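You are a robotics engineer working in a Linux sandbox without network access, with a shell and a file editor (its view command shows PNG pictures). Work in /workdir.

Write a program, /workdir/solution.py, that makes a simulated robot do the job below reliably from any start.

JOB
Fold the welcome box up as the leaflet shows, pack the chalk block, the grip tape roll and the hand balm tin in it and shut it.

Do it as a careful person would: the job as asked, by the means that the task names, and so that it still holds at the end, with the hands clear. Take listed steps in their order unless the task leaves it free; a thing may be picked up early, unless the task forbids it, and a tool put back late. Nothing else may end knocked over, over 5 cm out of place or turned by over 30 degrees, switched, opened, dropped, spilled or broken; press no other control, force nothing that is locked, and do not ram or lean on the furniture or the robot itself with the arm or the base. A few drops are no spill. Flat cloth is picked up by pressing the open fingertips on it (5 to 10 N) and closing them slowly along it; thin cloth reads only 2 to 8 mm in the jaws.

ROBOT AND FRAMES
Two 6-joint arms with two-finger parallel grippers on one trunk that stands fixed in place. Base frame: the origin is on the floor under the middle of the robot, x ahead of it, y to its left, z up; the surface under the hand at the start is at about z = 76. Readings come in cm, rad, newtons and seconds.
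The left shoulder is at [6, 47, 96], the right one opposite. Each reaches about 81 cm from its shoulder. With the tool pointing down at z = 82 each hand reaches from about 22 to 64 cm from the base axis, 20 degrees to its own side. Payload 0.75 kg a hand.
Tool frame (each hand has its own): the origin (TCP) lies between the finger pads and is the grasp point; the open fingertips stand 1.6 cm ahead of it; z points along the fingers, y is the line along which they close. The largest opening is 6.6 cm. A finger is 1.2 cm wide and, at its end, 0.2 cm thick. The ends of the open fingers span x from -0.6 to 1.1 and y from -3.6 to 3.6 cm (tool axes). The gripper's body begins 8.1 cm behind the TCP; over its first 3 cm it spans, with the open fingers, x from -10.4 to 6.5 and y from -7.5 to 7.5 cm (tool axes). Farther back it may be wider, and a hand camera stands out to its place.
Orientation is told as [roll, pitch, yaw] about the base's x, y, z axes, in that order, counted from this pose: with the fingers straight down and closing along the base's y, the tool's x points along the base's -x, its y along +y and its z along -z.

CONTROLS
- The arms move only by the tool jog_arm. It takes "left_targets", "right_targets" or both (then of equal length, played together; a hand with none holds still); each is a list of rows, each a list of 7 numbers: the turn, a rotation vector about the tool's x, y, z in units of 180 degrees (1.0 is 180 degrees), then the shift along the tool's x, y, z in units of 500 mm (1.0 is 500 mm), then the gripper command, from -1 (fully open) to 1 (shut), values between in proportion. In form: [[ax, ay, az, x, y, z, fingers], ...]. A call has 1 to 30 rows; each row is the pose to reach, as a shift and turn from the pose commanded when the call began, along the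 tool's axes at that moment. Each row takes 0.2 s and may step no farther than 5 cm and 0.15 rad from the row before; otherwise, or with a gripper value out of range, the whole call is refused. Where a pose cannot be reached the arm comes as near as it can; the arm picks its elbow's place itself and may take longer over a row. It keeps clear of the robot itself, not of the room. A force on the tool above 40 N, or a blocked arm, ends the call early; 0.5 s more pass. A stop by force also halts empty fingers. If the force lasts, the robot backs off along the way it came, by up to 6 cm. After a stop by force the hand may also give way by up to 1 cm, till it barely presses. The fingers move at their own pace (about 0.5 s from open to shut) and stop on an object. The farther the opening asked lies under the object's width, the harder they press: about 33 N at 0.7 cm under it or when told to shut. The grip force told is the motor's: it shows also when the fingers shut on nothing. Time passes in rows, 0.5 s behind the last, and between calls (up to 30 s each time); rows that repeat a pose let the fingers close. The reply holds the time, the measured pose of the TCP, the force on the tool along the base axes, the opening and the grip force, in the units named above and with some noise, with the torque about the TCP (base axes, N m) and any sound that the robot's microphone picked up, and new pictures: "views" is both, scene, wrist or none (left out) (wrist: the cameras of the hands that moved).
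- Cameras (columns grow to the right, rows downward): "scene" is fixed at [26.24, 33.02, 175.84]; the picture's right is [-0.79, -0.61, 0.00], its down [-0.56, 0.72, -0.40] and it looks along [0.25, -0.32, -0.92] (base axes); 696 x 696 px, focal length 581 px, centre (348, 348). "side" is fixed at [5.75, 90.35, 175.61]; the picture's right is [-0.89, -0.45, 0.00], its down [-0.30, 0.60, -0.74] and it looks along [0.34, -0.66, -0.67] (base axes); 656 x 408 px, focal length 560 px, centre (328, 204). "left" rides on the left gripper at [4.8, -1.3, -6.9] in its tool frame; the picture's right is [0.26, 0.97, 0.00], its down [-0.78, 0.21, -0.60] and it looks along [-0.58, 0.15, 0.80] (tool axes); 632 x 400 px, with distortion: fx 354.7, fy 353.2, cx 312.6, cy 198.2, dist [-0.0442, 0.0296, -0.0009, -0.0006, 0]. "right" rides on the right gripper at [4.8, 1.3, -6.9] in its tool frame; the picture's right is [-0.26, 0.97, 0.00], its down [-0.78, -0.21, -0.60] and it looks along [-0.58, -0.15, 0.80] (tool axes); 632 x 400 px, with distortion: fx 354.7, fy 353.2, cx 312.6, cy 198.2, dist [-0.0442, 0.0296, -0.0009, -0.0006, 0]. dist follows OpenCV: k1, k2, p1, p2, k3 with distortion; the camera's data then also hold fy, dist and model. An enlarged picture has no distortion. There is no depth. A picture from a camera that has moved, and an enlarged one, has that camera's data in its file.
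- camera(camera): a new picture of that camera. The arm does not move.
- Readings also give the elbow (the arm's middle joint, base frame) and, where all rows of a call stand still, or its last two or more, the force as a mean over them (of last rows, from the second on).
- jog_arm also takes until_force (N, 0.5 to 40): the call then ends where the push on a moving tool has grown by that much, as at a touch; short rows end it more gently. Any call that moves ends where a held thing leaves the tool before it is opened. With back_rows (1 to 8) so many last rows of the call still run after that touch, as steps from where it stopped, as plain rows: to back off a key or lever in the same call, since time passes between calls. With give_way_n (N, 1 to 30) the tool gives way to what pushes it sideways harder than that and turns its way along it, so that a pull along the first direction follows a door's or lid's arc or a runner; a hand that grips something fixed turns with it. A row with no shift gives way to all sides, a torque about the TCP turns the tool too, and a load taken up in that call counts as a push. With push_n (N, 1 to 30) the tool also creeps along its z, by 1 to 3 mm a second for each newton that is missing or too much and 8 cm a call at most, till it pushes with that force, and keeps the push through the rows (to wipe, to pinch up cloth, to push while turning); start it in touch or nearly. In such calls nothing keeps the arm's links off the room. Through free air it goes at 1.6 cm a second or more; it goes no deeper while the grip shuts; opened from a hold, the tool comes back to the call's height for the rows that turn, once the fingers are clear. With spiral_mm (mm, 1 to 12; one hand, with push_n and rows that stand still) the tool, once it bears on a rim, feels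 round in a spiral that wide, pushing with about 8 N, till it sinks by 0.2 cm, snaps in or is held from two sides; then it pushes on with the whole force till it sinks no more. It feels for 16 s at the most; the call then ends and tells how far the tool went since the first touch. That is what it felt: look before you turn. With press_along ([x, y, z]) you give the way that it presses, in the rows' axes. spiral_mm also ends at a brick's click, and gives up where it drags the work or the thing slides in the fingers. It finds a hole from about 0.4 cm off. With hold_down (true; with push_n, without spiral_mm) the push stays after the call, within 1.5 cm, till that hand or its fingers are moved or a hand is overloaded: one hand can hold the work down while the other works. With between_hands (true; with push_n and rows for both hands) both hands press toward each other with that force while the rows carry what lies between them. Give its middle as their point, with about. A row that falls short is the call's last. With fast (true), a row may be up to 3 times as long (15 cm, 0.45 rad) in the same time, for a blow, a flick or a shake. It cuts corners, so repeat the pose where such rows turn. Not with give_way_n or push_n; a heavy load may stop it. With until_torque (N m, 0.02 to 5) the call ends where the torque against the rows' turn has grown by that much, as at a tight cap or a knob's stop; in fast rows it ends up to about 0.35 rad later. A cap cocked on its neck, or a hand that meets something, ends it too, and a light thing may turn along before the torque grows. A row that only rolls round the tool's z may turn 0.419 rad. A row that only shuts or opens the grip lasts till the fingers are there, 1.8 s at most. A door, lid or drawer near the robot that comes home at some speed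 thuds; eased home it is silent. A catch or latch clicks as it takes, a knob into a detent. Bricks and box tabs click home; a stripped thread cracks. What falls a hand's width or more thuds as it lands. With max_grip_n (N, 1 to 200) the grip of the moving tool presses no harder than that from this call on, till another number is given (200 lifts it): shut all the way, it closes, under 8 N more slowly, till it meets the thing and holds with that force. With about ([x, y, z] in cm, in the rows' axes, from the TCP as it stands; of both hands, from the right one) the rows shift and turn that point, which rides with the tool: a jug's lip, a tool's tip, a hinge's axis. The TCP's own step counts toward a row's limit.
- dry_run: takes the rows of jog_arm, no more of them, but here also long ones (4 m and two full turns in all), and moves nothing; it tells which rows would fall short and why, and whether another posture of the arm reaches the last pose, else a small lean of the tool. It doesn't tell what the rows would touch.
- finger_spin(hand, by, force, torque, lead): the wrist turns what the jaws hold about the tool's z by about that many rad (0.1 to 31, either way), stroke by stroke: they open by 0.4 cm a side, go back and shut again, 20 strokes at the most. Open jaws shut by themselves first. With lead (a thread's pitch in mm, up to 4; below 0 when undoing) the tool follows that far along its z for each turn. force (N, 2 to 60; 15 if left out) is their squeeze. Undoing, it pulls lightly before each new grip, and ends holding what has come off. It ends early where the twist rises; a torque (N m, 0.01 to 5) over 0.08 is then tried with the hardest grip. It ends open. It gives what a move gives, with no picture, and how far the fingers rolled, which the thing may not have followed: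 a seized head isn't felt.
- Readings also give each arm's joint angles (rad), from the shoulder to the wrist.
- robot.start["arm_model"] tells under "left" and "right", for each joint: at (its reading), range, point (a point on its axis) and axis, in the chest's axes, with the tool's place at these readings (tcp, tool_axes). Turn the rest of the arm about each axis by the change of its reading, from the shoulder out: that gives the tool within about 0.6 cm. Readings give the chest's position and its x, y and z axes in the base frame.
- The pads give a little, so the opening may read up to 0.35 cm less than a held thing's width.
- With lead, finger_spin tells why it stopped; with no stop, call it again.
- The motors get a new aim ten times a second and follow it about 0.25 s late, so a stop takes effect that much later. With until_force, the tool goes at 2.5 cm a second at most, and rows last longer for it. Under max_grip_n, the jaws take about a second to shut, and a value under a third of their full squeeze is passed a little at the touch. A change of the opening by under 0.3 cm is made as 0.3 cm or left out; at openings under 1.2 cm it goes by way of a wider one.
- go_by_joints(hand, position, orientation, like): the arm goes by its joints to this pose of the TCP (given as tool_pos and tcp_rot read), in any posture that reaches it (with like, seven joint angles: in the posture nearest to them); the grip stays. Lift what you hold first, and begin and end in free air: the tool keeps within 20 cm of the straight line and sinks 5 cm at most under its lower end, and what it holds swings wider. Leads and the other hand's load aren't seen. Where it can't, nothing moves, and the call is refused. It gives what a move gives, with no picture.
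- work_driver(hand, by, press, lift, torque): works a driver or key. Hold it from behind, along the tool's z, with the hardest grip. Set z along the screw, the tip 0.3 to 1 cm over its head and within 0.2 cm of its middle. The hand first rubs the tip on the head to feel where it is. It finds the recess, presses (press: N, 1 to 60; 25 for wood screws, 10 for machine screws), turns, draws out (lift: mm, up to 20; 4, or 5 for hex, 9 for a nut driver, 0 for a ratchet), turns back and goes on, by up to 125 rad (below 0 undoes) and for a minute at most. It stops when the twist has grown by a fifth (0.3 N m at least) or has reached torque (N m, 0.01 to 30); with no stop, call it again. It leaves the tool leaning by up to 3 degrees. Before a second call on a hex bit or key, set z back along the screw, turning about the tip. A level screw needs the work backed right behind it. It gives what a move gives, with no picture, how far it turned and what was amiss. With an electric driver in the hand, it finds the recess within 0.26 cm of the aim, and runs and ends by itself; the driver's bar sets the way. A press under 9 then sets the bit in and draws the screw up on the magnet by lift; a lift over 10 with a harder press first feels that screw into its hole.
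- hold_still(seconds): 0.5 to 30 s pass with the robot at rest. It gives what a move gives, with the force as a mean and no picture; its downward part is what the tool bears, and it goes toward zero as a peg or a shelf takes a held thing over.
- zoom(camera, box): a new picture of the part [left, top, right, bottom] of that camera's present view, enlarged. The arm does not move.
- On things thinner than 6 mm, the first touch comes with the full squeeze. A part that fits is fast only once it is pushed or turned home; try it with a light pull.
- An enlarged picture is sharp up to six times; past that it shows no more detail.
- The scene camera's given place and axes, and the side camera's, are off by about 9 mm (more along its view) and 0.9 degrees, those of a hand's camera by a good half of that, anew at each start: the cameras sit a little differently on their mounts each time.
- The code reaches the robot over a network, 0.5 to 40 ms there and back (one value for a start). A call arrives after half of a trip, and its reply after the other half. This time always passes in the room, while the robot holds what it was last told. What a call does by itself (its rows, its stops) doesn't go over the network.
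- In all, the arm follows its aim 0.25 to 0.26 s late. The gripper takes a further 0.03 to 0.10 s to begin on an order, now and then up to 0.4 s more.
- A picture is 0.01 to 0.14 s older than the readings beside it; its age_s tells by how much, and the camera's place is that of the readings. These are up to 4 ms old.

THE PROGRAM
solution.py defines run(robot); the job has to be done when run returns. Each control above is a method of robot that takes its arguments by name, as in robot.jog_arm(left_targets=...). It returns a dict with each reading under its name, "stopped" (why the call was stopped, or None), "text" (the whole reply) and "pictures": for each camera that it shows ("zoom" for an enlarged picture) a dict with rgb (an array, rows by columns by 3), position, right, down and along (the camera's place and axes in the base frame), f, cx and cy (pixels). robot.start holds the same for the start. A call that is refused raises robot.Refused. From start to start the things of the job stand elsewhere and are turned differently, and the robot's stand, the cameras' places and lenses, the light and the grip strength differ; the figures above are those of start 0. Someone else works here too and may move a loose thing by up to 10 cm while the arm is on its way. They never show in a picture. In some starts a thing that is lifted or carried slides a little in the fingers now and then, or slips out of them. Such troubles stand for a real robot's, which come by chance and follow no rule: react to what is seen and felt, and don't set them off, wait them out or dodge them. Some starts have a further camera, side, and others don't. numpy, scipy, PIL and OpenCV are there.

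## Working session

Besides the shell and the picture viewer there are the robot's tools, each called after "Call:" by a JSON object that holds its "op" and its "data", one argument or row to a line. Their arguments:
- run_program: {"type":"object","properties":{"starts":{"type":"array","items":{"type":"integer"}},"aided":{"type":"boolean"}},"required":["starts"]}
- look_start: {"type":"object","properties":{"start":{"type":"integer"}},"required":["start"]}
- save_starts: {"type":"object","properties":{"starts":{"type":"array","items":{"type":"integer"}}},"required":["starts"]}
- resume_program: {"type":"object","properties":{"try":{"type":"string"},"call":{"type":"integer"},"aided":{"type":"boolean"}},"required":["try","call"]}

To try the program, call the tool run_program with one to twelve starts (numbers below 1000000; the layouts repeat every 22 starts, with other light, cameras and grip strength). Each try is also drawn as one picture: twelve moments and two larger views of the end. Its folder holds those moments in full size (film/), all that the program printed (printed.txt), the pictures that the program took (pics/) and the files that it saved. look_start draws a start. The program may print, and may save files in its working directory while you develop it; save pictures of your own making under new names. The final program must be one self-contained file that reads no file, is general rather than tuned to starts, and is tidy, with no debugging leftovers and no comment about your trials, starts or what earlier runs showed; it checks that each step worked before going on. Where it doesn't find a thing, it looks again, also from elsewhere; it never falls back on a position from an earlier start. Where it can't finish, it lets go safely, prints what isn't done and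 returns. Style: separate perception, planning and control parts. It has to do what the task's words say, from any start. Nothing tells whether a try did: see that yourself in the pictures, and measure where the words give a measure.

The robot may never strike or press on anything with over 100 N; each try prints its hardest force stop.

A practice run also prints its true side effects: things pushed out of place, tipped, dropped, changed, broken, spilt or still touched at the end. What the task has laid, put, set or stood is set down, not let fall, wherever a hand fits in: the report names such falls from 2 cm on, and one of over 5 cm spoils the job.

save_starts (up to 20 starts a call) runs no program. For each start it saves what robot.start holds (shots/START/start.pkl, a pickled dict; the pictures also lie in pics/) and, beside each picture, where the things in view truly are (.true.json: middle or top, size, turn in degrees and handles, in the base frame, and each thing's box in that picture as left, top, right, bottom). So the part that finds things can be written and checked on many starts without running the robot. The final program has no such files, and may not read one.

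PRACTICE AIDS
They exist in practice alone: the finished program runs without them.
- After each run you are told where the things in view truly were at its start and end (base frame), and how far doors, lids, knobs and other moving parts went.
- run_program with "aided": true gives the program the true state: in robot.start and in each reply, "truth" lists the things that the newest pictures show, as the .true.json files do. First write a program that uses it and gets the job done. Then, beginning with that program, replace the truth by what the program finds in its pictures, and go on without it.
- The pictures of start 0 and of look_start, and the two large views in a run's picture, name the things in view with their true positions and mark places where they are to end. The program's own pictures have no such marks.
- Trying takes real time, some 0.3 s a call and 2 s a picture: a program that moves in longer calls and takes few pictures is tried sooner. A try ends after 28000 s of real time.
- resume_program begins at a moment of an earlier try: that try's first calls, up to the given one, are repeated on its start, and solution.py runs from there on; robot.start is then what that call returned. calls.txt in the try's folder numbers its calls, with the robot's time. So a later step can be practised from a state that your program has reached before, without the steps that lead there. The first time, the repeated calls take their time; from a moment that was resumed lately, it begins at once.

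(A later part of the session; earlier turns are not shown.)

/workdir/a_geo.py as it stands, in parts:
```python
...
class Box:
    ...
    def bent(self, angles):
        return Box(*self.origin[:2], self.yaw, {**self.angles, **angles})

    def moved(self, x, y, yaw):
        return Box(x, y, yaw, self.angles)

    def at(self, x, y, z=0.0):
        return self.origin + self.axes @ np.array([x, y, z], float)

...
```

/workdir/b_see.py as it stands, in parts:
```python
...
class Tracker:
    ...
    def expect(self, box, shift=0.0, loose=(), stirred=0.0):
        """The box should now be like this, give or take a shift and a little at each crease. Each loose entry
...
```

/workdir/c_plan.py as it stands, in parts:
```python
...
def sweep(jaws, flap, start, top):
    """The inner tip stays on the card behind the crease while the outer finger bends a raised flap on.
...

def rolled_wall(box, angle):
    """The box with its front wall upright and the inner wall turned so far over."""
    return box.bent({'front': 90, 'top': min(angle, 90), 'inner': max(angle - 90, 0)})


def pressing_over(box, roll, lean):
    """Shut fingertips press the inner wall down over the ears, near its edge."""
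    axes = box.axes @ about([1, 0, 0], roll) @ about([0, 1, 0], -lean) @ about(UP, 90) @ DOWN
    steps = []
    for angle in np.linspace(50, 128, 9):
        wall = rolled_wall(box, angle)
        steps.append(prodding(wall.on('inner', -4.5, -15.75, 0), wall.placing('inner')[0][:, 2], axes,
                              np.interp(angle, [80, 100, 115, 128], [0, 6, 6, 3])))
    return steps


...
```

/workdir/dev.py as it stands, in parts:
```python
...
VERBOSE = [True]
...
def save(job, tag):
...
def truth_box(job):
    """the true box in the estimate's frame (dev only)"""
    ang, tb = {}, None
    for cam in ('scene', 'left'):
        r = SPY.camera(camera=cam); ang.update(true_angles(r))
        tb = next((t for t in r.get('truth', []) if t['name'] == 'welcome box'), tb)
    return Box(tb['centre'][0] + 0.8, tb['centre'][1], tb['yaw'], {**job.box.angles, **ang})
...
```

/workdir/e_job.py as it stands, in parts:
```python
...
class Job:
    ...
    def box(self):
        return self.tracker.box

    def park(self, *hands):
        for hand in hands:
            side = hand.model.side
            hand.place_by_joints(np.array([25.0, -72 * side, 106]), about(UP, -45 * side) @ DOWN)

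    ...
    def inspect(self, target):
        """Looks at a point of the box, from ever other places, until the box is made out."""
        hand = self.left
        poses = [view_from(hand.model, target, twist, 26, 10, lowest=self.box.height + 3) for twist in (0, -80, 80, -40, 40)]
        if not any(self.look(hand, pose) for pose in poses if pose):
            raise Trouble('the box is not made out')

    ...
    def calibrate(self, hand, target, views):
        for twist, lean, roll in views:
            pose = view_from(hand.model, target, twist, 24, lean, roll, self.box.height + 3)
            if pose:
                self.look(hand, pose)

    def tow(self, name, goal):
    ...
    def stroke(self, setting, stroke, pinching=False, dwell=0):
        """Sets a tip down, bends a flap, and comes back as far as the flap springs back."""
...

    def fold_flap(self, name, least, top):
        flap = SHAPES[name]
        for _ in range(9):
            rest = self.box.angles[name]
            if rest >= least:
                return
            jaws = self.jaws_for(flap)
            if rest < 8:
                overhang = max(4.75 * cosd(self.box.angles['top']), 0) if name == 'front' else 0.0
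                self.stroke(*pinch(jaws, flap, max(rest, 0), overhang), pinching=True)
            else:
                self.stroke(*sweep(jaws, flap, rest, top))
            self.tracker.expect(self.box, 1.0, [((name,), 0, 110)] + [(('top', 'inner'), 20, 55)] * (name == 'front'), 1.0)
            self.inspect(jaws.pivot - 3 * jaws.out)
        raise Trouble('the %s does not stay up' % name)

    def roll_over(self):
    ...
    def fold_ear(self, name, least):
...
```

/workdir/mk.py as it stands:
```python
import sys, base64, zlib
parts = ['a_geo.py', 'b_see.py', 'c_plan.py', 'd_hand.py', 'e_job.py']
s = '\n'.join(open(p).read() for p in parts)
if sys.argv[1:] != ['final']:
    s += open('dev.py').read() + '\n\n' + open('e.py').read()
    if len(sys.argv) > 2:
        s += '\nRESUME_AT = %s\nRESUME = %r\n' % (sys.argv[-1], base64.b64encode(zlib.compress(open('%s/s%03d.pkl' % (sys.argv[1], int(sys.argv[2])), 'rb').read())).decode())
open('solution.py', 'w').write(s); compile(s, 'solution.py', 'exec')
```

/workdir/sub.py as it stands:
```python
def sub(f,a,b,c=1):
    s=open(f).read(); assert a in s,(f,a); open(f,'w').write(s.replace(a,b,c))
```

```bash
cd /workdir; ls runs | tail -8; ls pics v | head -40; cat runs/042_start0/log.txt | cut -c1-200 | head -60
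```

```text
037_start0
038_start0
039_start0
040_start0
041_start0
042_start0
043_start0
044_start0
pics:

v:
a.png
b.png
f00.png
f01.png
f02.png
f03.png
f04.png
f05.png
f06.png
f07.png
f08.png
f09.png
f10.png
f11.png
f12.png
f13.png
f14.png
f15.png
f16.png
f17.png
f18.png
f19.png
f20.png
f21.png
f22.png
m.jpg
m.png
rect.png
res15.pkl
res16.pkl
res19.pkl
t15.png
t16.png
t19.png
247 t623 see left ok [169 176] [39.9 21.8  4.9] front=48 top=63 inner=2 ls=74 lfe=74 lbe=75 rs=72 rfe=79 rbe=80 | true [39.2, 21.9] 5.0  lbe=75 ls=73 lfe=77 rbe=79 top=63 front=49 rs=72 rfe=80
251 t635 see right ok [227 248] [39.9 21.7  4.7] front=48 top=63 inner=2 ls=73 lfe=75 lbe=75 rs=72 rfe=79 rbe=80 | true [39.2, 21.9] 5.0  lfe=77 top=63 front=49 ls=73 rfe=80 lbe=75 rs=72 rbe=79
tip sd [0.51 0.45 0.44] err [-0.6   0.25 -0.19  2.21 -2.37 -0.43  0.09  0.01 -0.05  0.04  0.01  0.05 -0.   -0.07  0.12 -0.05  0.06  0.03]
253 t639 see right ok [198 218] [40.  21.9  5. ] front=49 top=62 inner=2 ls=73 lfe=76 lbe=75 rs=72 rfe=79 rbe=80 | true [39.2, 21.9] 5.0  lfe=77 ls=73 top=63 front=49 lbe=75 rfe=80 rs=72 rbe=79
tip sd [0.17 0.13 0.34] err [-1.2   0.31  0.17  2.47 -2.28 -1.55  0.02  0.09 -0.01 -0.    0.03 -0.18 -0.31  0.33  0.04 -0.53  0.2   0.06]
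256 t648 see right ok [182 205] [40.  21.9  5. ] front=49 top=62 inner=2 ls=73 lfe=76 lbe=75 rs=72 rfe=79 rbe=80 | true [39.2, 21.9] 5.0  top=63 front=49 lfe=77 rfe=80 ls=73 rs=72 lbe=75 rbe=79
tip sd [0.07 0.08 0.22] err [-0.87  0.33 -0.53  1.85 -1.2  -0.8  -0.   -0.15  0.05 -0.04  0.02  0.04 -0.53  0.17  0.48 -0.79  0.7   0.44]
258 t654 see right ok [269 286] [40.  21.9  5. ] front=49 top=62 inner=2 ls=73 lfe=76 lbe=75 rs=72 rfe=79 rbe=80 | true [39.2, 21.9] 5.0  lfe=77 ls=73 top=63 front=49 lbe=75 rfe=80 rs=72 rbe=79
tip sd [0.07 0.07 0.2 ] err [-0.87  0.28 -0.55  1.87 -1.1  -0.8   0.01 -0.13  0.02  0.01  0.03  0.03 -0.53  0.17  0.47 -0.79  0.7   0.46]
260 t660 see right ok [221 229] [40.  21.9  5. ] front=49 top=62 inner=2 ls=73 lfe=76 lbe=75 rs=72 rfe=79 rbe=80 | true [39.2, 21.9] 5.0  top=63 lfe=77 front=49 rfe=80 ls=73 rs=72 lbe=75 rbe=79
tip sd [0.06 0.07 0.17] err [-0.87  0.26 -0.56  1.86 -1.   -0.82  0.01 -0.11 -0.    0.05  0.06  0.01 -0.52  0.17  0.46 -0.8   0.7   0.46]
262 t663 see right ok [217 225] [40.  21.9  5. ] front=49 top=62 inner=2 ls=73 lfe=76 lbe=75 rs=72 rfe=79 rbe=80 | true [39.2, 21.9] 5.0  lfe=77 top=63 front=49 ls=73 rfe=80 lbe=75 rs=72 rbe=79
tip sd [0.06 0.07 0.16] err [-0.87  0.27 -0.57  1.84 -1.02 -0.82  0.01 -0.11 -0.    0.05  0.07  0.01 -0.52  0.17  0.46 -0.8   0.7   0.46]
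== SAVED 262 cal
(40, 25) 0.17466541459390483
   265 l lag [-0.02  0.05  0.05] F [4.1, -1.9, 3.8] w 6.59 gf 0.0
   266 l lag [ 0.    0.18 -0.04] F [-19.3, 13.5, 27.3] w 6.12 gf 1.9
   267 l lag [-0.    0.09 -0.13] F [-4.5, -0.5, 25.1] w 4.82 gf 4.4
268 note held [39.2, 21.9, 76.1] 5.0 0 rfe=118 top=54 front=96 rs=72 rbe=79 lfe=117 ls=73 lbe=75
   269 r lag [-0.02 -0.12  0.02] F [-8.0, -21.7, 1.1] w 0.0 gf 24.2
270 note pressing [39.2, 21.9, 76.1] 5.0 0 rfe=118 top=54 front=97 rs=71 lfe=118 ls=72 rbe=79 lbe=75
   271 r lag [-0.   -0.06 -0.02] F [-6.9, -22.3, 2.4] w 0.0 gf 24.5
272 note pressing [39.2, 21.9, 76.1] 5.0 0 rfe=119 top=54 front=97 lfe=118 rs=71 ls=72 rbe=79 lbe=75
   273 r lag [-0.08 -0.09  0.01] F [-7.2, -22.5, 2.9] w 0.0 gf 24.6
274 note pressing [39.2, 21.9, 76.1] 5.0 0 rfe=119 top=54 front=97 lfe=118 rs=71 ls=72 rbe=79 lbe=75
   275 r lag [ 0.02 -0.14  0.05] F [-7.7, -22.5, 2.1] w 0.0 gf 24.9
276 note pressing [39.2, 21.9, 76.1] 5.0 0 rfe=119 lfe=118 top=54 front=97 rs=71 ls=72 rbe=79 lbe=75
   277 r lag [ 0.05 -0.12  0.25] F [-7.7, -24.8, 3.7] w 0.0 gf 24.3
278 note pressing [39.2, 21.9, 76.1] 5.0 0 rfe=122 lfe=122 top=55 front=98 rs=71 ls=72 rbe=79 lbe=75
   279 r lag [ 0.12 -0.03  0.64] F [-8.4, -22.7, 6.4] w 0.0 gf 24.8
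280 note pressing [39.3, 21.9, 76.1] 5.0 0 rfe=124 lfe=124 inner=2 top=56 front=98 rs=72 ls=72 rbe=79 lbe=75
   281 r lag [0.14 0.07 0.98] F [-6.6, -19.9, 14.0] w 0.0 gf 24.0
282 note pressing [39.3, 22.0, 76.1] 4.0 0 rfe=127 lfe=126 inner=5 top=56 front=98 rs=73 ls=73 rbe=79 lbe=75
   283 r lag [0.18 0.2  1.29] F [-9.0, -24.7, 19.3] w 0.0 gf 24.2
284 note pressing [39.3, 22.0, 76.1] 4.0 0 rfe=129 lfe=129 inner=7 top=58 front=99 rs=74 ls=74 rbe=79 lbe=75
   285 r lag [0.2  0.26 1.69] F [-13.7, -27.0, 22.9] w 0.0 gf 24.7
286 note pressing [39.4, 22.1, 76.1] 4.0 0 rfe=130 lfe=130 inner=7 top=59 front=99 rs=74 ls=74 rbe=79 lbe=75
   287 r lag [0.19 0.37 2.1 ] F [-4.7, -3.4, 24.8] w 0.0 gf 24.2
288 note pressing [39.4, 22.1, 76.1] 4.0 0 rfe=132 lfe=131 inner=7 top=60 front=98 rs=75 ls=75 lbe=75 rbe=79
   289 r lag [0.21 0.55 2.5 ] F [-5.0, 1.9, 25.7] w 0.0 gf 24.8
290 note pressing [39.4, 22.2, 76.1] 3.0 0 rfe=133 lfe=132 inner=7 top=61 front=99 rs=75 ls=75 lbe=75 rbe=79
   291 r lag [0.19 0.83 2.93] F [-1.4, 7.3, 22.1] w 0.0 gf 24.1
292 note pressing [39.4, 22.2, 76.1] 3.0 0 rfe=134 lfe=134 inner=8 top=62 front=98 rs=76 ls=76 lbe=75 rbe=79
   293 l lag [-0.1   0.1  -0.01] F [9.9, -5.0, -8.1] w 6.59 gf 0.0
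   294 l lag [ 0.06  0.01 -0.1 ] F [-1.0, -1.1, -6.9] w 6.59 gf 0.0
295 note let go [39.5, 22.3, 76.1] 3.0 0 lfe=136 inner=6 rfe=136 rs=77 top=67 ls=77 front=97 rbe=79 lbe=75
   296 l lag [0.01 0.   0.  ] F [-16.7, 10.6, 0.7] w 4.79 gf 0.0
   297 l lag [0.05 0.04 1.67] F [4.8, -0.9, 25.9] w 3.82 gf 3.5
   298 l lag [ 0.08 -0.    2.12] F [-1.6, 3.3, 27.4] w 3.82 gf 4.0
299 note squeezing [39.5, 22.3, 76.1] 3.0 0 rfe=139 lfe=139 inner=6 top=72 front=96 ls=80 rs=80 lbe=75 rbe=79
   300 l lag [ 0.16 -0.06  2.33] F [-1.6, 3.7, 30.8] w 3.46 gf 4.8
301 note squeezing [39.7, 22.1, 76.1] 2.0 0 rfe=140 lfe=140 inner=6 top=74 front=96 ls=81 rs=81 lbe=75 rbe=79
   302 l lag [ 0.25 -0.05  2.52] F [3.7, -0.3, 31.9] w 2.95 gf 4.7
303 note squeezing [39.8, 22.0, 76.1] 1.0 0 rfe=141 lfe=141 inner=5 top=75 front=96 ls=82 rs=82 lbe=75 rbe=79
  >> 304 stopped in row 3 (left hand): the force on the tool passed its limit at 40 N (the readings are from after the stop); the commanded pose is now the measured one
   304 l lag [0. 0. 0.] F [8.6, -4.1, 3.9] w 2.7 gf 0.9
305 note squeezing [40.0, 22.0, 76.1] 1.0 0 rfe=141 lfe=141 inner=4 top=77 front=95 ls=82 rs=82 lbe=75 rbe=79
   306 r lag [-0.22  0.97  4.79] F [5.1, 17.7, -2.9] w 0.0 gf 24.7
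   307 l lag [ 0.66 -0.57  2.62] F [-14.8, 9.8, 17.9] w 2.38 gf 1.8
308 note squeezing [40.3, 21.8, 76.1] 1.0 0 rfe=134 top=94 inner=2 front=84 rs=90 lfe=132 rbe=79 ls=90 lbe=75
```

View /workdir/start0/pics/000_scene.png

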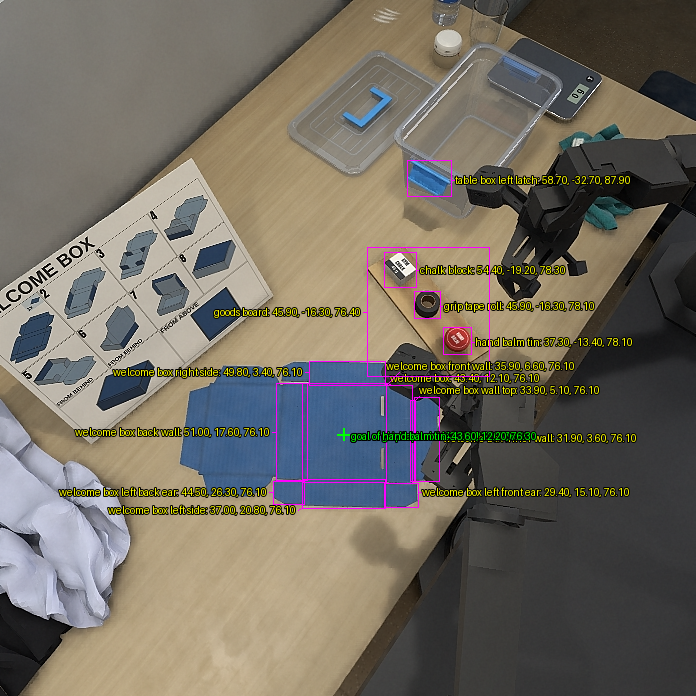

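```bash
cd /workdir
python3 - <<'E'
from sub import sub
sub('e_job.py', "def fold_flap(self, name, least, top):", "def fold_flap(self, name, least, top, dwell=8):")
sub('e_job.py', "self.stroke(*sweep(jaws, flap, rest, top))", "self.stroke(*sweep(jaws, flap, rest, top), dwell=dwell)")
E
cat > e.py <<'E'
def trial(job):
    VERBOSE[0] = False
    job.tracker.loose = []
    for name in ('left front ear', 'left back ear', 'right front ear', 'right back ear'):
        job.fold_ear(name, 65)
    job.fold_flap('top', 76, 172)
    job.fold_flap('front', 42, 92)
    job.tow('left side', job.box.moved(40, 22, 5))
    job.tow('right side', job.box.moved(40, 22, 5))
    job.park(job.left)
    job.calibrate(job.right, job.box.at(0, 0), ((0,-15,0),(-90,5,45),(90,5,-45),(-45,-15,30),(45,-15,-30),(0,-35,0)))
    save(job, 'cal')
E
python3 mk.py runs/044_start0 143
```

```text
(no output)
```

Call:
{"op": "resume_program", "data": {
  "try": "044_start0",
  "call": 143,
  "aided": true
}}

```text
start 0: the program ran to its end; ended at 835 s after 172 calls; force stops 1, the hardest at 40 N; side effects: none; picture: runs/045_start0/film.png
truly, at the start (base frame, cm): welcome box middle [43.4, 12.1, 76.1], turned -54.0 degrees; chalk block middle [54.4, -19.2, 78.3], turned 165.0 degrees; welcome box inside top [43.6, 12.2, 76.3], turned -54.0 degrees; grip tape roll middle [45.9, -16.3, 78.1], turned 161.0 degrees; hand balm tin middle [37.3, -13.4, 78.1], turned 161.0 degrees; welcome box left front ear middle [29.4, 15.1, 76.1], turned to -0.0 degrees (shut 90.0, open 0.0); welcome box inner wall middle [31.9, 3.6, 76.1], turned to 0.0 degrees (shut 90.0, open 0.0); welcome box wall top middle [33.9, 5.1, 76.1], turned to 0.0 degrees (shut 90.0, open 0.0); goods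 board middle [45.9, -16.3, 76.4], turned 161.0 degrees; welcome box front wall middle [35.9, 6.6, 76.1], turned to -0.0 degrees (shut 90.0, open 0.0); welcome box right front ear middle [42.1, -2.3, 76.1], turned to -0.0 degrees (shut 90.0, open 0.0); welcome box left side middle [37.0, 20.8, 76.1], turned to 0.0 degrees (shut 90.0, open 0.0); table box left latch middle [58.7, -32.7, 87.9], turned to 148.0 degrees (shut 0.0, open 150.0); welcome box right side middle [49.8, 3.4, 76.1], turned to -0.0 degrees (shut 90.0, open 0.0); welcome box left back ear middle [44.5, 26.3, 76.1], turned to 0.0 degrees (shut 90.0, open 0.0); welcome box back wall middle [51.0, 17.6, 76.1], turned to -0.0 degrees (shut 90.0, open 0.0)
truly, at the end (base frame, cm): welcome box middle [39.5, 22.1, 76.2], turned 5.0 degrees; chalk block middle [54.4, -19.2, 78.3], turned 165.0 degrees; welcome box inside top [39.5, 22.2, 76.3], turned 5.0 degrees; grip tape roll middle [45.9, -16.3, 78.1], turned 161.0 degrees; hand balm tin middle [37.3, -13.4, 78.1], turned 161.0 degrees; welcome box left front ear middle [33.9, 14.2, 78.7], turned to 79.0 degrees (shut 90.0, open 0.0); welcome box inner wall middle [40.3, 13.5, 81.6], turned to -0.4 degrees (shut 90.0, open 0.0); welcome box wall top middle [40.4, 12.2, 79.5], turned to 77.0 degrees (shut 90.0, open 0.0); welcome box front wall middle [40.3, 13.4, 77.7], turned to 46.0 degrees (shut 90.0, open 0.0); welcome box left side middle [30.6, 21.3, 78.3], turned to 81.9 degrees (shut 90.0, open 0.0); welcome box right front ear middle [46.4, 15.4, 78.6], turned to 79.7 degrees (shut 90.0, open 0.0); welcome box left back ear middle [32.2, 29.1, 78.6], turned to 71.5 degrees (shut 90.0, open 0.0); welcome box right side middle [48.4, 22.9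, 78.3], turned to 82.6 degrees (shut 90.0, open 0.0); welcome box back wall middle [38.7, 31.4, 76.2], turned to -0.0 degrees (shut 90.0, open 0.0); welcome box right back ear middle [45.5, 30.2, 78.6], turned to 71.3 degrees (shut 90.0, open 0.0); welcome box left lid wing middle [28.1, 39.5, 76.2], turned to 0.9 degrees (shut 90.0, open 0.0)
truly, parts that move: welcome box left front ear turns from 90 (shut) to 0 (open) degrees: -0 at the start, -8.8 to 136.5 on the way, 79 at the end; welcome box inner wall turns from 90 (shut) to 0 (open) degrees: 0 at the start, -1.1 to 14.8 on the way, -0.4 at the end; welcome box wall top turns from 90 (shut) to 0 (open) degrees: 0 at the start, 0 to 158.3 on the way, 77 at the end; welcome box front wall turns from 90 (shut) to 0 (open) degrees: -0 at the start, -0.2 to 89 on the way, 46 at the end; welcome box right front ear turns from 90 (shut) to 0 (open) degrees: -0 at the start, -8.3 to 128.1 on the way, 79.7 at the end; welcome box left side turns from 90 (shut) to 0 (open) degrees: 0 at the start, 0 to 138.6 on the way, 81.9 at the end; table box left latch turns from 0 (shut) to 150 (open) degrees: 148 at the start, 148 to 148 on the way, 148 at the end; welcome box right side turns from 90 (shut) to 0 (open) degrees: -0 at the start, -0 to 139.8 on the way, 82.6 at the end
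```

```bash
cd /workdir; cut -c1-220 runs/045_start0/log.txt
```

```text
149 note bent to 145 [36.4, 32.9, 76.1] -5.0 0 lfe=136 ls=78 rs=83
154 t452 see left ok [136 137] [36.9 33.5 -7.1] ls=78 lfe=72 rs=83 | true [36.1, 33.5] -7.0  lfe=72 ls=77 rs=83
160 note bent to 145 [36.2, 33.4, 76.1] -8.0 0 lbe=138 ls=74 lfe=71 rs=83
165 t475 see left ok [221 221] [36.6 32.7 -7.2] ls=74 lfe=71 lbe=73 rs=83 | true [35.8, 32.7] -7.0  lbe=72 ls=74 lfe=71 rs=83
171 note bent to 145 [35.8, 32.5, 76.1] -7.0 0 rfe=128 rs=75 lfe=71 ls=74 lbe=72
176 t499 see left ok [119 121] [37.  33.5 -5.6] ls=74 lfe=71 lbe=73 rs=75 rfe=68 | true [36.3, 33.5] -5.0  rfe=68 lfe=71 rs=75 ls=74 lbe=72
182 note bent to 145 [36.6, 33.5, 76.1] -3.0 0 rbe=137 rs=71 rfe=67 lbe=72 ls=74 lfe=71
187 t520 see left ok [112 115] [37.5 33.  -4. ] ls=74 lfe=71 lbe=73 rs=72 rfe=67 rbe=73 | true [36.7, 33.1] -4.0  rbe=72 rs=71 lbe=72 rfe=67 ls=74 lfe=71
192 note bent to 57 [36.8, 33.9, 76.2] -4.0 0 inner=15 top=46 rfe=67 lfe=71 rs=71 ls=74 rbe=72 lbe=72
197 t547 see left ok [141 148] [37.6 34.6 -4.2] top=16 ls=75 lfe=71 lbe=73? rs=72 rfe=67 rbe=72 | true [36.9, 34.7] -4.0  lfe=71 top=18 rfe=67 ls=74 lbe=72 rs=71 rbe=72
203 note bent to 71 [36.9, 34.7, 76.2] -4.0 0 inner=13 top=64 rfe=67 lfe=71 rs=71 ls=74 rbe=72 lbe=72
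205 note dwelt [36.9, 34.7, 76.2] -4.0 0 inner=13 top=64 rfe=67 lfe=71 rs=71 ls=74 rbe=72 lbe=72
210 t575 see left ok [152 157] [37.7 35.1 -3.9] top=34 ls=75 lfe=71 lbe=73? rs=72 rfe=67 rbe=72 | true [36.9, 35.2] -4.0  lfe=71 top=35 ls=74 rfe=67 lbe=72 rs=71 rbe=72
216 note bent to 98 [36.9, 35.2, 76.2] -4.0 0 inner=9 top=94 lfe=71 rfe=67 rs=71 ls=74 lbe=72 rbe=72
218 note dwelt [37.0, 35.2, 76.2] -4.0 0 inner=9 top=94 lfe=71 rfe=67 rs=71 ls=74 lbe=72 rbe=72
223 t604 see left ok [144 155] [37.7 35.8 -4. ] top=55 ls=74 lfe=71 lbe=73? rs=72 rfe=67 rbe=72 | true [36.9, 35.9] -4.0  lfe=71 top=54 ls=74 rfe=67 lbe=72 rs=71 rbe=72
230 note bent to 172 [37.2, 38.2, 76.2] -5.0 0 top=75 lfe=71 rfe=67 ls=74 rs=72 lbe=72 rbe=72
232 note dwelt [37.2, 38.2, 76.2] -5.0 0 top=75 lfe=71 rfe=67 ls=74 rs=72 lbe=72 rbe=72
237 t642 see left ok [123 134] [38.4 38.8 -4.3] top=73 ls=75 lfe=71 lbe=73? rs=72 rfe=67 rbe=72 | true [37.5, 38.9] -4.0  lfe=71 top=72 rfe=67 ls=74 rs=72 lbe=72 rbe=72
244 note bent to 172 [37.7, 39.4, 76.1] -4.0 0 inner=8 top=158 lfe=100 rfe=100 ls=74 rs=73 lbe=72 rbe=72
246 note dwelt [37.8, 39.4, 76.1] -4.0 0 inner=8 top=158 lfe=100 rfe=100 ls=74 rs=73 lbe=72 rbe=72
251 t678 see left ok [135 142] [38.7 39.8 -4.1] top=96 ls=75 lfe=72 lbe=72 rs=73 rfe=67 rbe=72 | true [37.9, 39.9] -4.0  lfe=71 top=94 ls=74 rfe=67 lbe=72 rs=73 rbe=72
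256 note bent to 57 [37.9, 40.6, 76.1] -4.0 0 front=60 top=93 rfe=96 lfe=94 rs=73 ls=74 rbe=72 lbe=72
261 t704 see left ok [234 256] [39.  40.9 -4.1] front=36 top=40? inner=35? ls=75 lfe=71 lbe=72 rs=75 rfe=67 rbe=72 | true [38.1, 41.0] -4.0  lfe=71 ls=74 top=95 front=16 rfe=67 lbe=72 rs=74 rbe=72
  >> 266 stopped in row 1 (left hand): the force on the tool passed its limit at 40 N (the readings are from after the stop); the commanded pose is now the measured one
267 note bent to 92 [38.2, 42.0, 76.1] -4.0 0 front=47 top=80 rfe=73 lfe=73 rs=74 ls=74 rbe=71 lbe=72
271 t721 see left ok [226 245] [39.1 42.3 -3.8] front=39 top=42? inner=32? ls=75 lfe=71 lbe=72 rs=75 rfe=67 rbe=72 | true [38.3, 42.4] -4.0  lfe=71 top=81 front=30 ls=74 rfe=67 lbe=72 rs=74 rbe=71
277 note bent to 92 [38.3, 42.4, 76.1] -4.0 0 front=89 top=70 rfe=113 lfe=112 rs=75 ls=76 rbe=71 lbe=72
279 note dwelt [38.3, 42.4, 76.1] -4.0 0 front=89 top=70 rfe=113 lfe=112 rs=76 ls=76 rbe=71 lbe=72
284 t750 see left ok [192 204] [39.4 43.6 -3.8] front=51 top=48? inner=32? ls=76 lfe=71 lbe=72 rs=76 rfe=67 rbe=72 | true [38.6, 43.7] -4.0  lfe=76 top=77 front=50 ls=76 rfe=76 lbe=72 rs=76 rbe=71
292 t771 see left ok [150 206] [40.7 22.   4.9] front=52 top=67? inner=14? ls=79 lfe=71 lbe=75 rs=78 rfe=67 rbe=74 | true [39.7, 21.9] 5.0  lbe=72 ls=82 lfe=80 rbe=71 top=77 front=48 rs=76 rfe=75
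300 t794 see left ok [125 146] [40.2 22.   4.8] front=48 top=67? inner=9? ls=83 lfe=71? lbe=72 rs=82 rfe=68 rbe=72 | true [39.5, 22.1] 5.0  lbe=72 ls=82 lfe=79 rbe=71 top=77 rs=83 front=46 rfe=80
304 t806 see right ok [214 245] [40.2 21.9  4.7] front=45 top=72? inner=7? ls=82 lfe=74 lbe=72 rs=83 rfe=68 rbe=72 | true [39.5, 22.1] 5.0  lfe=79 top=77 front=46 ls=82 rfe=80 lbe=72 rs=83 rbe=71
306 t811 see right ok [220 249] [40.3 22.1  5.1] front=45 top=74? inner=4? ls=82 lfe=73 lbe=72 rs=83 rfe=68 rbe=72 | true [39.5, 22.1] 5.0  lfe=79 ls=82 top=77 front=46 lbe=72 rfe=80 rs=83 rbe=71
309 t820 see right ok [167 168] [40.3 22.   5. ] front=45 top=74 inner=4? ls=82 lfe=74 lbe=72 rs=83 rfe=68 rbe=72 | true [39.5, 22.1] 5.0  top=77 front=46 lfe=79 rfe=80 ls=82 rs=83 lbe=72 rbe=71
311 t826 see right ok [277 291] [40.3 22.   5. ] front=46 top=76 ls=82 lfe=77 lbe=72 rs=83 rfe=69 rbe=72 | true [39.5, 22.1] 5.0  lfe=79 ls=82 top=77 front=46 lbe=72 rfe=80 rs=83 rbe=71
313 t832 see right ok [204 209] [40.3 22.   5. ] front=46 top=76 ls=82 lfe=78 lbe=72 rs=83 rfe=69 rbe=72 | true [39.5, 22.1] 5.0  top=77 lfe=79 front=46 ls=82 rfe=80 rs=83 lbe=72 rbe=71
315 t835 see right ok [187 191] [40.3 22.   5. ] front=46 top=77 ls=82 lfe=78 lbe=72 rs=83 rfe=69 rbe=72 | true [39.5, 22.1] 5.0  lfe=79 top=77 front=46 ls=82 rfe=80 lbe=72 rs=83 rbe=71
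== SAVED 315 cal
```

```bash
cd /workdir; python3 - <<'E'
from sub import sub
sub('e_job.py', "[((name,), 0, 110)] + [(('top', 'inner'), 20, 55)] * (name == 'front'), 1.0)", "[((name,), 0, 110)] + [(('top',), 55, 105)] * (name == 'front'), 1.0)")
sub('c_plan.py', "return box.bent({'front': 90, 'top'", "return box.bent({'front': front, 'top'")
sub('c_plan.py', "def rolled_wall(box, angle):", "def rolled_wall(box, angle, front=90):")
sub('c_plan.py', """    for angle in np.linspace(50, 128, 9):
        wall = rolled_wall(box, angle)""", """    for angle in np.linspace(62, 132, 9):
        wall = rolled_wall(box, angle, 85)""")
E
cat > e.py <<'E'
def trial(job):
    job.tracker.loose = []
    job.roll_over()
    job.tracker.expect(truth_box(job), 0.5, stirred=1.0); job.inspect(job.box.at(0, -3))
E
python3 mk.py runs/045_start0 315
```

```text
(no output)
```

Call:
{"op": "resume_program", "data": {
  "try": "045_start0",
  "call": 315,
  "aided": true
}}

```text
start 0: the program ran to its end; ended at 867 s after 24 calls; force stops 1, the hardest at 40 N; side effects: welcome is still touched; welcome inner is still touched; welcome right front ear is still touched; welcome right side is still touched; picture: runs/046_start0/film.png
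truly, at the start (base frame, cm): welcome box middle [43.4, 12.1, 76.1], turned -54.0 degrees; chalk block middle [54.4, -19.2, 78.3], turned 165.0 degrees; welcome box inside top [43.6, 12.2, 76.3], turned -54.0 degrees; grip tape roll middle [45.9, -16.3, 78.1], turned 161.0 degrees; hand balm tin middle [37.3, -13.4, 78.1], turned 161.0 degrees; welcome box left front ear middle [29.4, 15.1, 76.1], turned to -0.0 degrees (shut 90.0, open 0.0); welcome box inner wall middle [31.9, 3.6, 76.1], turned to 0.0 degrees (shut 90.0, open 0.0); welcome box wall top middle [33.9, 5.1, 76.1], turned to 0.0 degrees (shut 90.0, open 0.0); goods board middle [45.9, -16.3, 76.4], turned 161.0 degrees; welcome box front wall middle [35.9, 6.6, 76.1], turned to -0.0 degrees (shut 90.0, open 0.0); welcome box right front ear middle [42.1, -2.3, 76.1], turned to -0.0 degrees (shut 90.0, open 0.0); welcome box left side middle [37.0, 20.8, 76.1], turned to 0.0 degrees (shut 90.0, open 0.0); table box left latch middle [58.7, -32.7, 87.9], turned to 148.0 degrees (shut 0.0, open 150.0); welcome box right side middle [49.8, 3.4, 76.1], turned to -0.0 degrees (shut 90.0, open 0.0); welcome box left back ear middle [44.5, 26.3, 76.1], turned to 0.0 degrees (shut 90.0, open 0.0); welcome box back wall middle [51.0, 17.6, 76.1], turned to -0.0 degrees (shut 90.0, open 0.0)
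truly, at the end (base frame, cm): welcome box middle [39.7, 22.2, 76.1], turned 4.0 degrees; chalk block middle [54.4, -19.2, 78.3], turned 165.0 degrees; welcome box inside top [39.7, 22.4, 76.3], turned 4.0 degrees; grip tape roll middle [45.9, -16.3, 78.1], turned 161.0 degrees; hand balm tin middle [37.3, -13.4, 78.1], turned 161.0 degrees; welcome box right front ear middle [47.1, 17.6, 78.7], turned to 129.3 degrees (shut 90.0, open 0.0); welcome box left front ear middle [33.2, 16.6, 78.7], turned to 126.4 degrees (shut 90.0, open 0.0); welcome box wall top middle [40.1, 15.8, 80.5], turned to 66.6 degrees (shut 90.0, open 0.0); welcome box inner wall middle [40.0, 18.2, 81.0], turned to 8.1 degrees (shut 90.0, open 0.0); welcome box front wall middle [40.2, 15.3, 78.3], turned to 95.4 degrees (shut 90.0, open 0.0); welcome box right side middle [48.8, 22.8, 78.3], turned to 78.2 degrees (shut 90.0, open 0.0); welcome box left side middle [30.7, 21.6, 78.3], turned to 79.5 degrees (shut 90.0, open 0.0); welcome box left back ear middle [32.5, 29.4, 78.7], turned to 71.5 degrees (shut 90.0, open 0.0); welcome box right back ear middle [46.0, 30.3, 78.7], turned to 71.3 degrees (shut 90.0, open 0.0); welcome box back wall middle [39.1, 31.5, 76.1], turned to 0.1 degrees (shut 90.0, open 0.0); welcome box lid middle [38.5, 40.3, 76.2], turned to 0.0 degrees (shut 90.0, open 0.0)
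truly, parts that move: welcome box left front ear turns from 90 (shut) to 0 (open) degrees: -0 at the start, -0.9 to 136.5 on the way, 126.4 at the end; welcome box inner wall turns from 90 (shut) to 0 (open) degrees: 0 at the start, -1.1 to 14.8 on the way, 8.1 at the end; welcome box wall top turns from 90 (shut) to 0 (open) degrees: 0 at the start, 0 to 158.3 on the way, 66.6 at the end; welcome box front wall turns from 90 (shut) to 0 (open) degrees: -0 at the start, -0.2 to 95.8 on the way, 95.4 at the end; welcome box right front ear turns from 90 (shut) to 0 (open) degrees: -0 at the start, -0.5 to 129.3 on the way, 129.3 at the end; welcome box left side turns from 90 (shut) to 0 (open) degrees: 0 at the start, 0 to 88.6 on the way, 79.5 at the end; table box left latch turns from 0 (shut) to 150 (open) degrees: 148 at the start, 148 to 148 on the way, 148 at the end; welcome box right side turns from 90 (shut) to 0 (open) degrees: -0 at the start, -0 to 90.4 on the way, 78.2 at the end
```

```bash
cd /workdir; cut -c1-200 runs/046_start0/log.txt
```

```text
(40, 25) 0.17593089436835418
   318 l lag [0.02 0.03 0.06] F [2.6, -1.6, 4.3] w 6.59 gf 0.0
   319 l lag [ 0.02  0.21 -0.05] F [-20.8, 13.9, 26.5] w 6.12 gf 1.8
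   320 l lag [-0.05  0.03  0.03] F [4.0, -1.4, 24.0] w 5.47 gf 5.5
321 note held [39.6, 22.1, 76.1] 5.0 0 rfe=105 top=66 front=84 rs=71 lfe=98 rbe=71 ls=78 lbe=72
   322 r lag [-0.02 -0.14 -0.24] F [-9.7, -21.8, 2.6] w 0.0 gf 22.6
323 note pressing [39.6, 22.1, 76.1] 5.0 0 rfe=105 lfe=98 top=66 front=84 rs=71 ls=78 rbe=71 lbe=72
   324 r lag [ 0.02 -0.08  0.07] F [-8.0, -20.9, 5.5] w 0.0 gf 23.2
325 note pressing [39.6, 22.1, 76.1] 5.0 0 rfe=110 lfe=102 top=66 front=87 rs=72 ls=79 rbe=71 lbe=72
   326 r lag [ 0.02 -0.06  0.48] F [-9.0, -22.2, 8.2] w 0.0 gf 23.1
327 note pressing [39.6, 22.1, 76.1] 5.0 0 rfe=113 lfe=105 top=65 front=89 rs=72 ls=80 rbe=71 lbe=72
   328 r lag [0.03 0.19 0.76] F [-7.6, -21.5, 12.4] w 0.0 gf 23.2
329 note pressing [39.6, 22.1, 76.1] 5.0 0 rfe=120 lfe=110 top=64 inner=3 front=93 rs=74 ls=81 lbe=72 rbe=71
   330 r lag [0.02 0.35 1.01] F [-7.7, -20.2, 16.0] w 0.0 gf 22.7
331 note pressing [39.6, 22.1, 76.1] 4.0 0 rfe=125 lfe=123 top=64 inner=5 front=96 rs=76 ls=78 lbe=72 rbe=71
   332 r lag [0.07 0.41 1.45] F [-9.0, -23.2, 20.6] w 0.0 gf 23.4
333 note pressing [39.6, 22.2, 76.1] 4.0 0 rfe=126 lfe=124 top=64 inner=6 front=96 rs=77 ls=78 lbe=72 rbe=71
   334 r lag [0.04 0.48 1.87] F [-1.7, 8.8, 22.3] w 0.0 gf 23.0
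335 note pressing [39.7, 22.2, 76.1] 4.0 0 rfe=127 lfe=125 top=65 inner=7 front=96 rs=77 ls=79 lbe=72 rbe=71
   336 r lag [0.05 0.64 2.32] F [-1.4, 4.5, 23.9] w 0.0 gf 23.2
337 note pressing [39.7, 22.2, 76.1] 4.0 0 rfe=128 lfe=126 top=66 inner=8 front=96 rs=78 ls=79 lbe=72 rbe=71
   338 r lag [0.04 0.86 2.79] F [-1.2, 7.9, 22.4] w 0.0 gf 23.3
339 note pressing [39.7, 22.2, 76.1] 4.0 0 rfe=129 lfe=126 top=67 inner=8 front=96 rs=78 ls=80 lbe=72 rbe=71
Traceback (most recent call last):
  File "solution.py", line 1274, in run
    try: trial(job)
         ~~~~~^^^^^
  File "solution.py", line 1306, in trial
    job.roll_over()
    ~~~~~~~~~~~~~^^
  File "solution.py", line 1160, in roll_over
    raise Trouble('jam')
<run_path>.Trouble: jam
```

```bash
cd /workdir; cat montage.py; python3 montage.py v/m.jpg 2 632 runs/046_start0/k321.jpg runs/046_start0/k327.jpg runs/045_start0/k315.jpg runs/045_start0/k309.jpg
```

```text
import sys,cv2,numpy as np
def mont(files,out,cols=4,w=480,labels=None):
    ims=[]
    for i,f in enumerate(files):
        im=cv2.imread(f) if isinstance(f,str) else f
        if im is None: im=np.zeros((100,100,3),np.uint8)
        h=int(im.shape[0]*w/im.shape[1]); im=cv2.resize(im,(w,h),interpolation=cv2.INTER_AREA)
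        if labels: 
            cv2.putText(im,str(labels[i]),(5,20),0,0.6,(0,0,0),3);cv2.putText(im,str(labels[i]),(5,20),0,0.6,(0,255,255),1)
        ims.append(im)
    H=max(i.shape[0] for i in ims)
    ims=[np.pad(i,((0,H-i.shape[0]),(0,0),(0,0))) for i in ims]
    while len(ims)%cols: ims.append(np.zeros_like(ims[0]))
    cv2.imwrite(out,np.vstack([np.hstack(ims[i:i+cols]) for i in range(0,len(ims),cols)]))
if __name__=='__main__':
    import os
    mont(sys.argv[4:],sys.argv[1],int(sys.argv[2]),int(sys.argv[3]),[os.path.basename(f)[:-4] for f in sys.argv[4:]])
```

View /workdir/v/m.jpg

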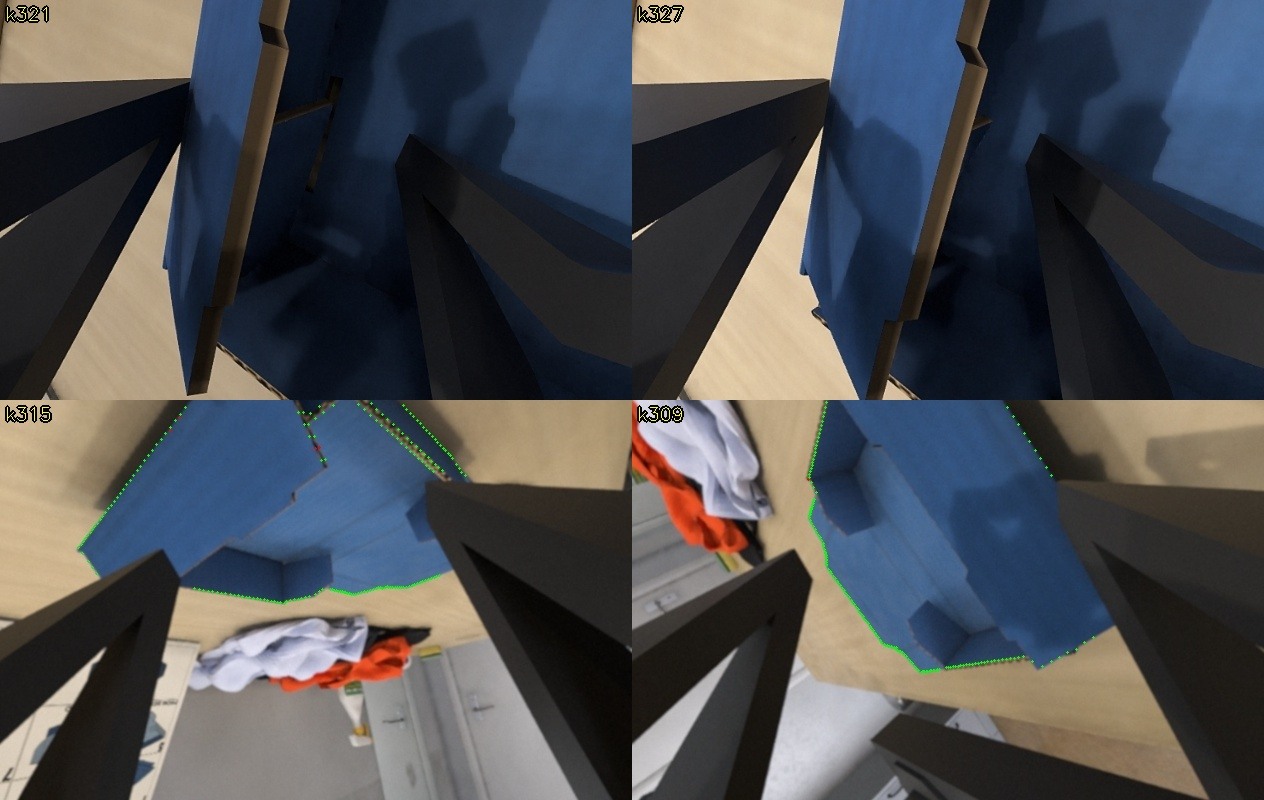

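```bash
cd /workdir; cut -c1-150 runs/043_start0/log.txt | sed 's/rbe=[0-9]* *//; s/lbe=[0-9]* *//' | head -70; python3 -c "import mujoco" ; python3 -c "import numba"; which gcc g++ cc
```

```text
(40, 25) 0.17466541459390483
   265 l lag [-0.05  0.    0.02] F [2.3, -2.7, 4.3] w 6.59 gf 0.1
   266 l lag [-0.08  0.18 -0.09] F [-18.3, 13.7, 26.3] w 6.12 gf 1.7
   267 l lag [-0.1   0.06 -0.06] F [-0.3, -1.3, 24.1] w 5.51 gf 0.1
268 note held [39.2, 21.9, 76.1] 5.0 0 rfe=103 top=59 front=86 rs=71 lfe=102 ls=72 
   269 r lag [-0.01 -0.04  0.04] F [-8.9, -22.6, 1.7] w 0.0 gf 24.2
270 note pressing [39.2, 21.9, 76.1] 5.0 0 rfe=103 top=59 front=86 lfe=103 rs=71 ls=72 
   271 r lag [ 0.1  -0.1   0.03] F [-8.0, -24.8, 2.5] w 0.0 gf 23.8
272 note pressing [39.2, 21.9, 76.1] 5.0 0 rfe=106 lfe=106 top=63 front=86 rs=72 ls=73 
   273 r lag [ 0.11 -0.03  0.37] F [-9.4, -24.8, 5.3] w 0.0 gf 24.7
274 note pressing [39.2, 21.9, 76.1] 5.0 0 rfe=111 lfe=110 top=63 front=89 rs=73 ls=74 
   275 r lag [0.13 0.03 0.81] F [-8.4, -20.0, 6.9] w 0.0 gf 24.8
276 note pressing [39.2, 21.9, 76.1] 5.0 0 rfe=116 lfe=114 top=62 inner=3 front=92 rs=73 ls=75 
   277 r lag [0.11 0.29 1.16] F [-8.0, -21.6, 10.3] w 0.0 gf 23.9
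278 note pressing [39.3, 22.0, 76.1] 5.0 0 rfe=122 lfe=120 top=60 inner=6 front=95 rs=75 ls=77 
   279 r lag [0.12 0.32 1.58] F [-4.4, -8.7, 19.1] w 0.0 gf 24.7
280 note pressing [39.3, 22.0, 76.1] 5.0 0 rfe=123 lfe=121 top=59 inner=10 front=96 rs=76 ls=77 
   281 r lag [0.14 0.37 2.04] F [-5.3, -7.7, 23.0] w 0.0 gf 24.4
282 note pressing [39.3, 22.0, 76.1] 4.0 0 rfe=124 lfe=122 top=60 inner=11 front=96 rs=76 ls=78 
   283 r lag [0.14 0.5  2.53] F [-3.6, 0.0, 23.9] w 0.0 gf 24.5
284 note pressing [39.3, 22.0, 76.1] 4.0 0 rfe=126 lfe=123 top=61 inner=11 front=96 rs=77 ls=78 
   285 r lag [0.15 0.84 3.01] F [-2.6, 2.7, 21.4] w 0.0 gf 24.0
286 note pressing [39.3, 22.0, 76.1] 4.0 0 rfe=127 lfe=124 inner=12 top=62 front=96 rs=78 ls=79 
Traceback (most recent call last):
  File "solution.py", line 1272, in run
    try: trial(job)
         ~~~~~^^^^^
  File "solution.py", line 1303, in trial
    job.roll_over(); overview(job)
    ~~~~~~~~~~~~~^^
  File "solution.py", line 1158, in roll_over
    raise Trouble('jam')
<run_path>.Trouble: jam
Traceback (most recent call last):
  File "<string>", line 1, in <module>
    import numba
ModuleNotFoundError: No module named 'numba'
which: no gcc in (/usr/local/sbin:/usr/local/bin:/usr/sbin:/usr/bin:/sbin:/bin)
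which: no g++ in (/usr/local/sbin:/usr/local/bin:/usr/sbin:/usr/bin:/sbin:/bin)
which: no cc in (/usr/local/sbin:/usr/local/bin:/usr/sbin:/usr/bin:/sbin:/bin)
```

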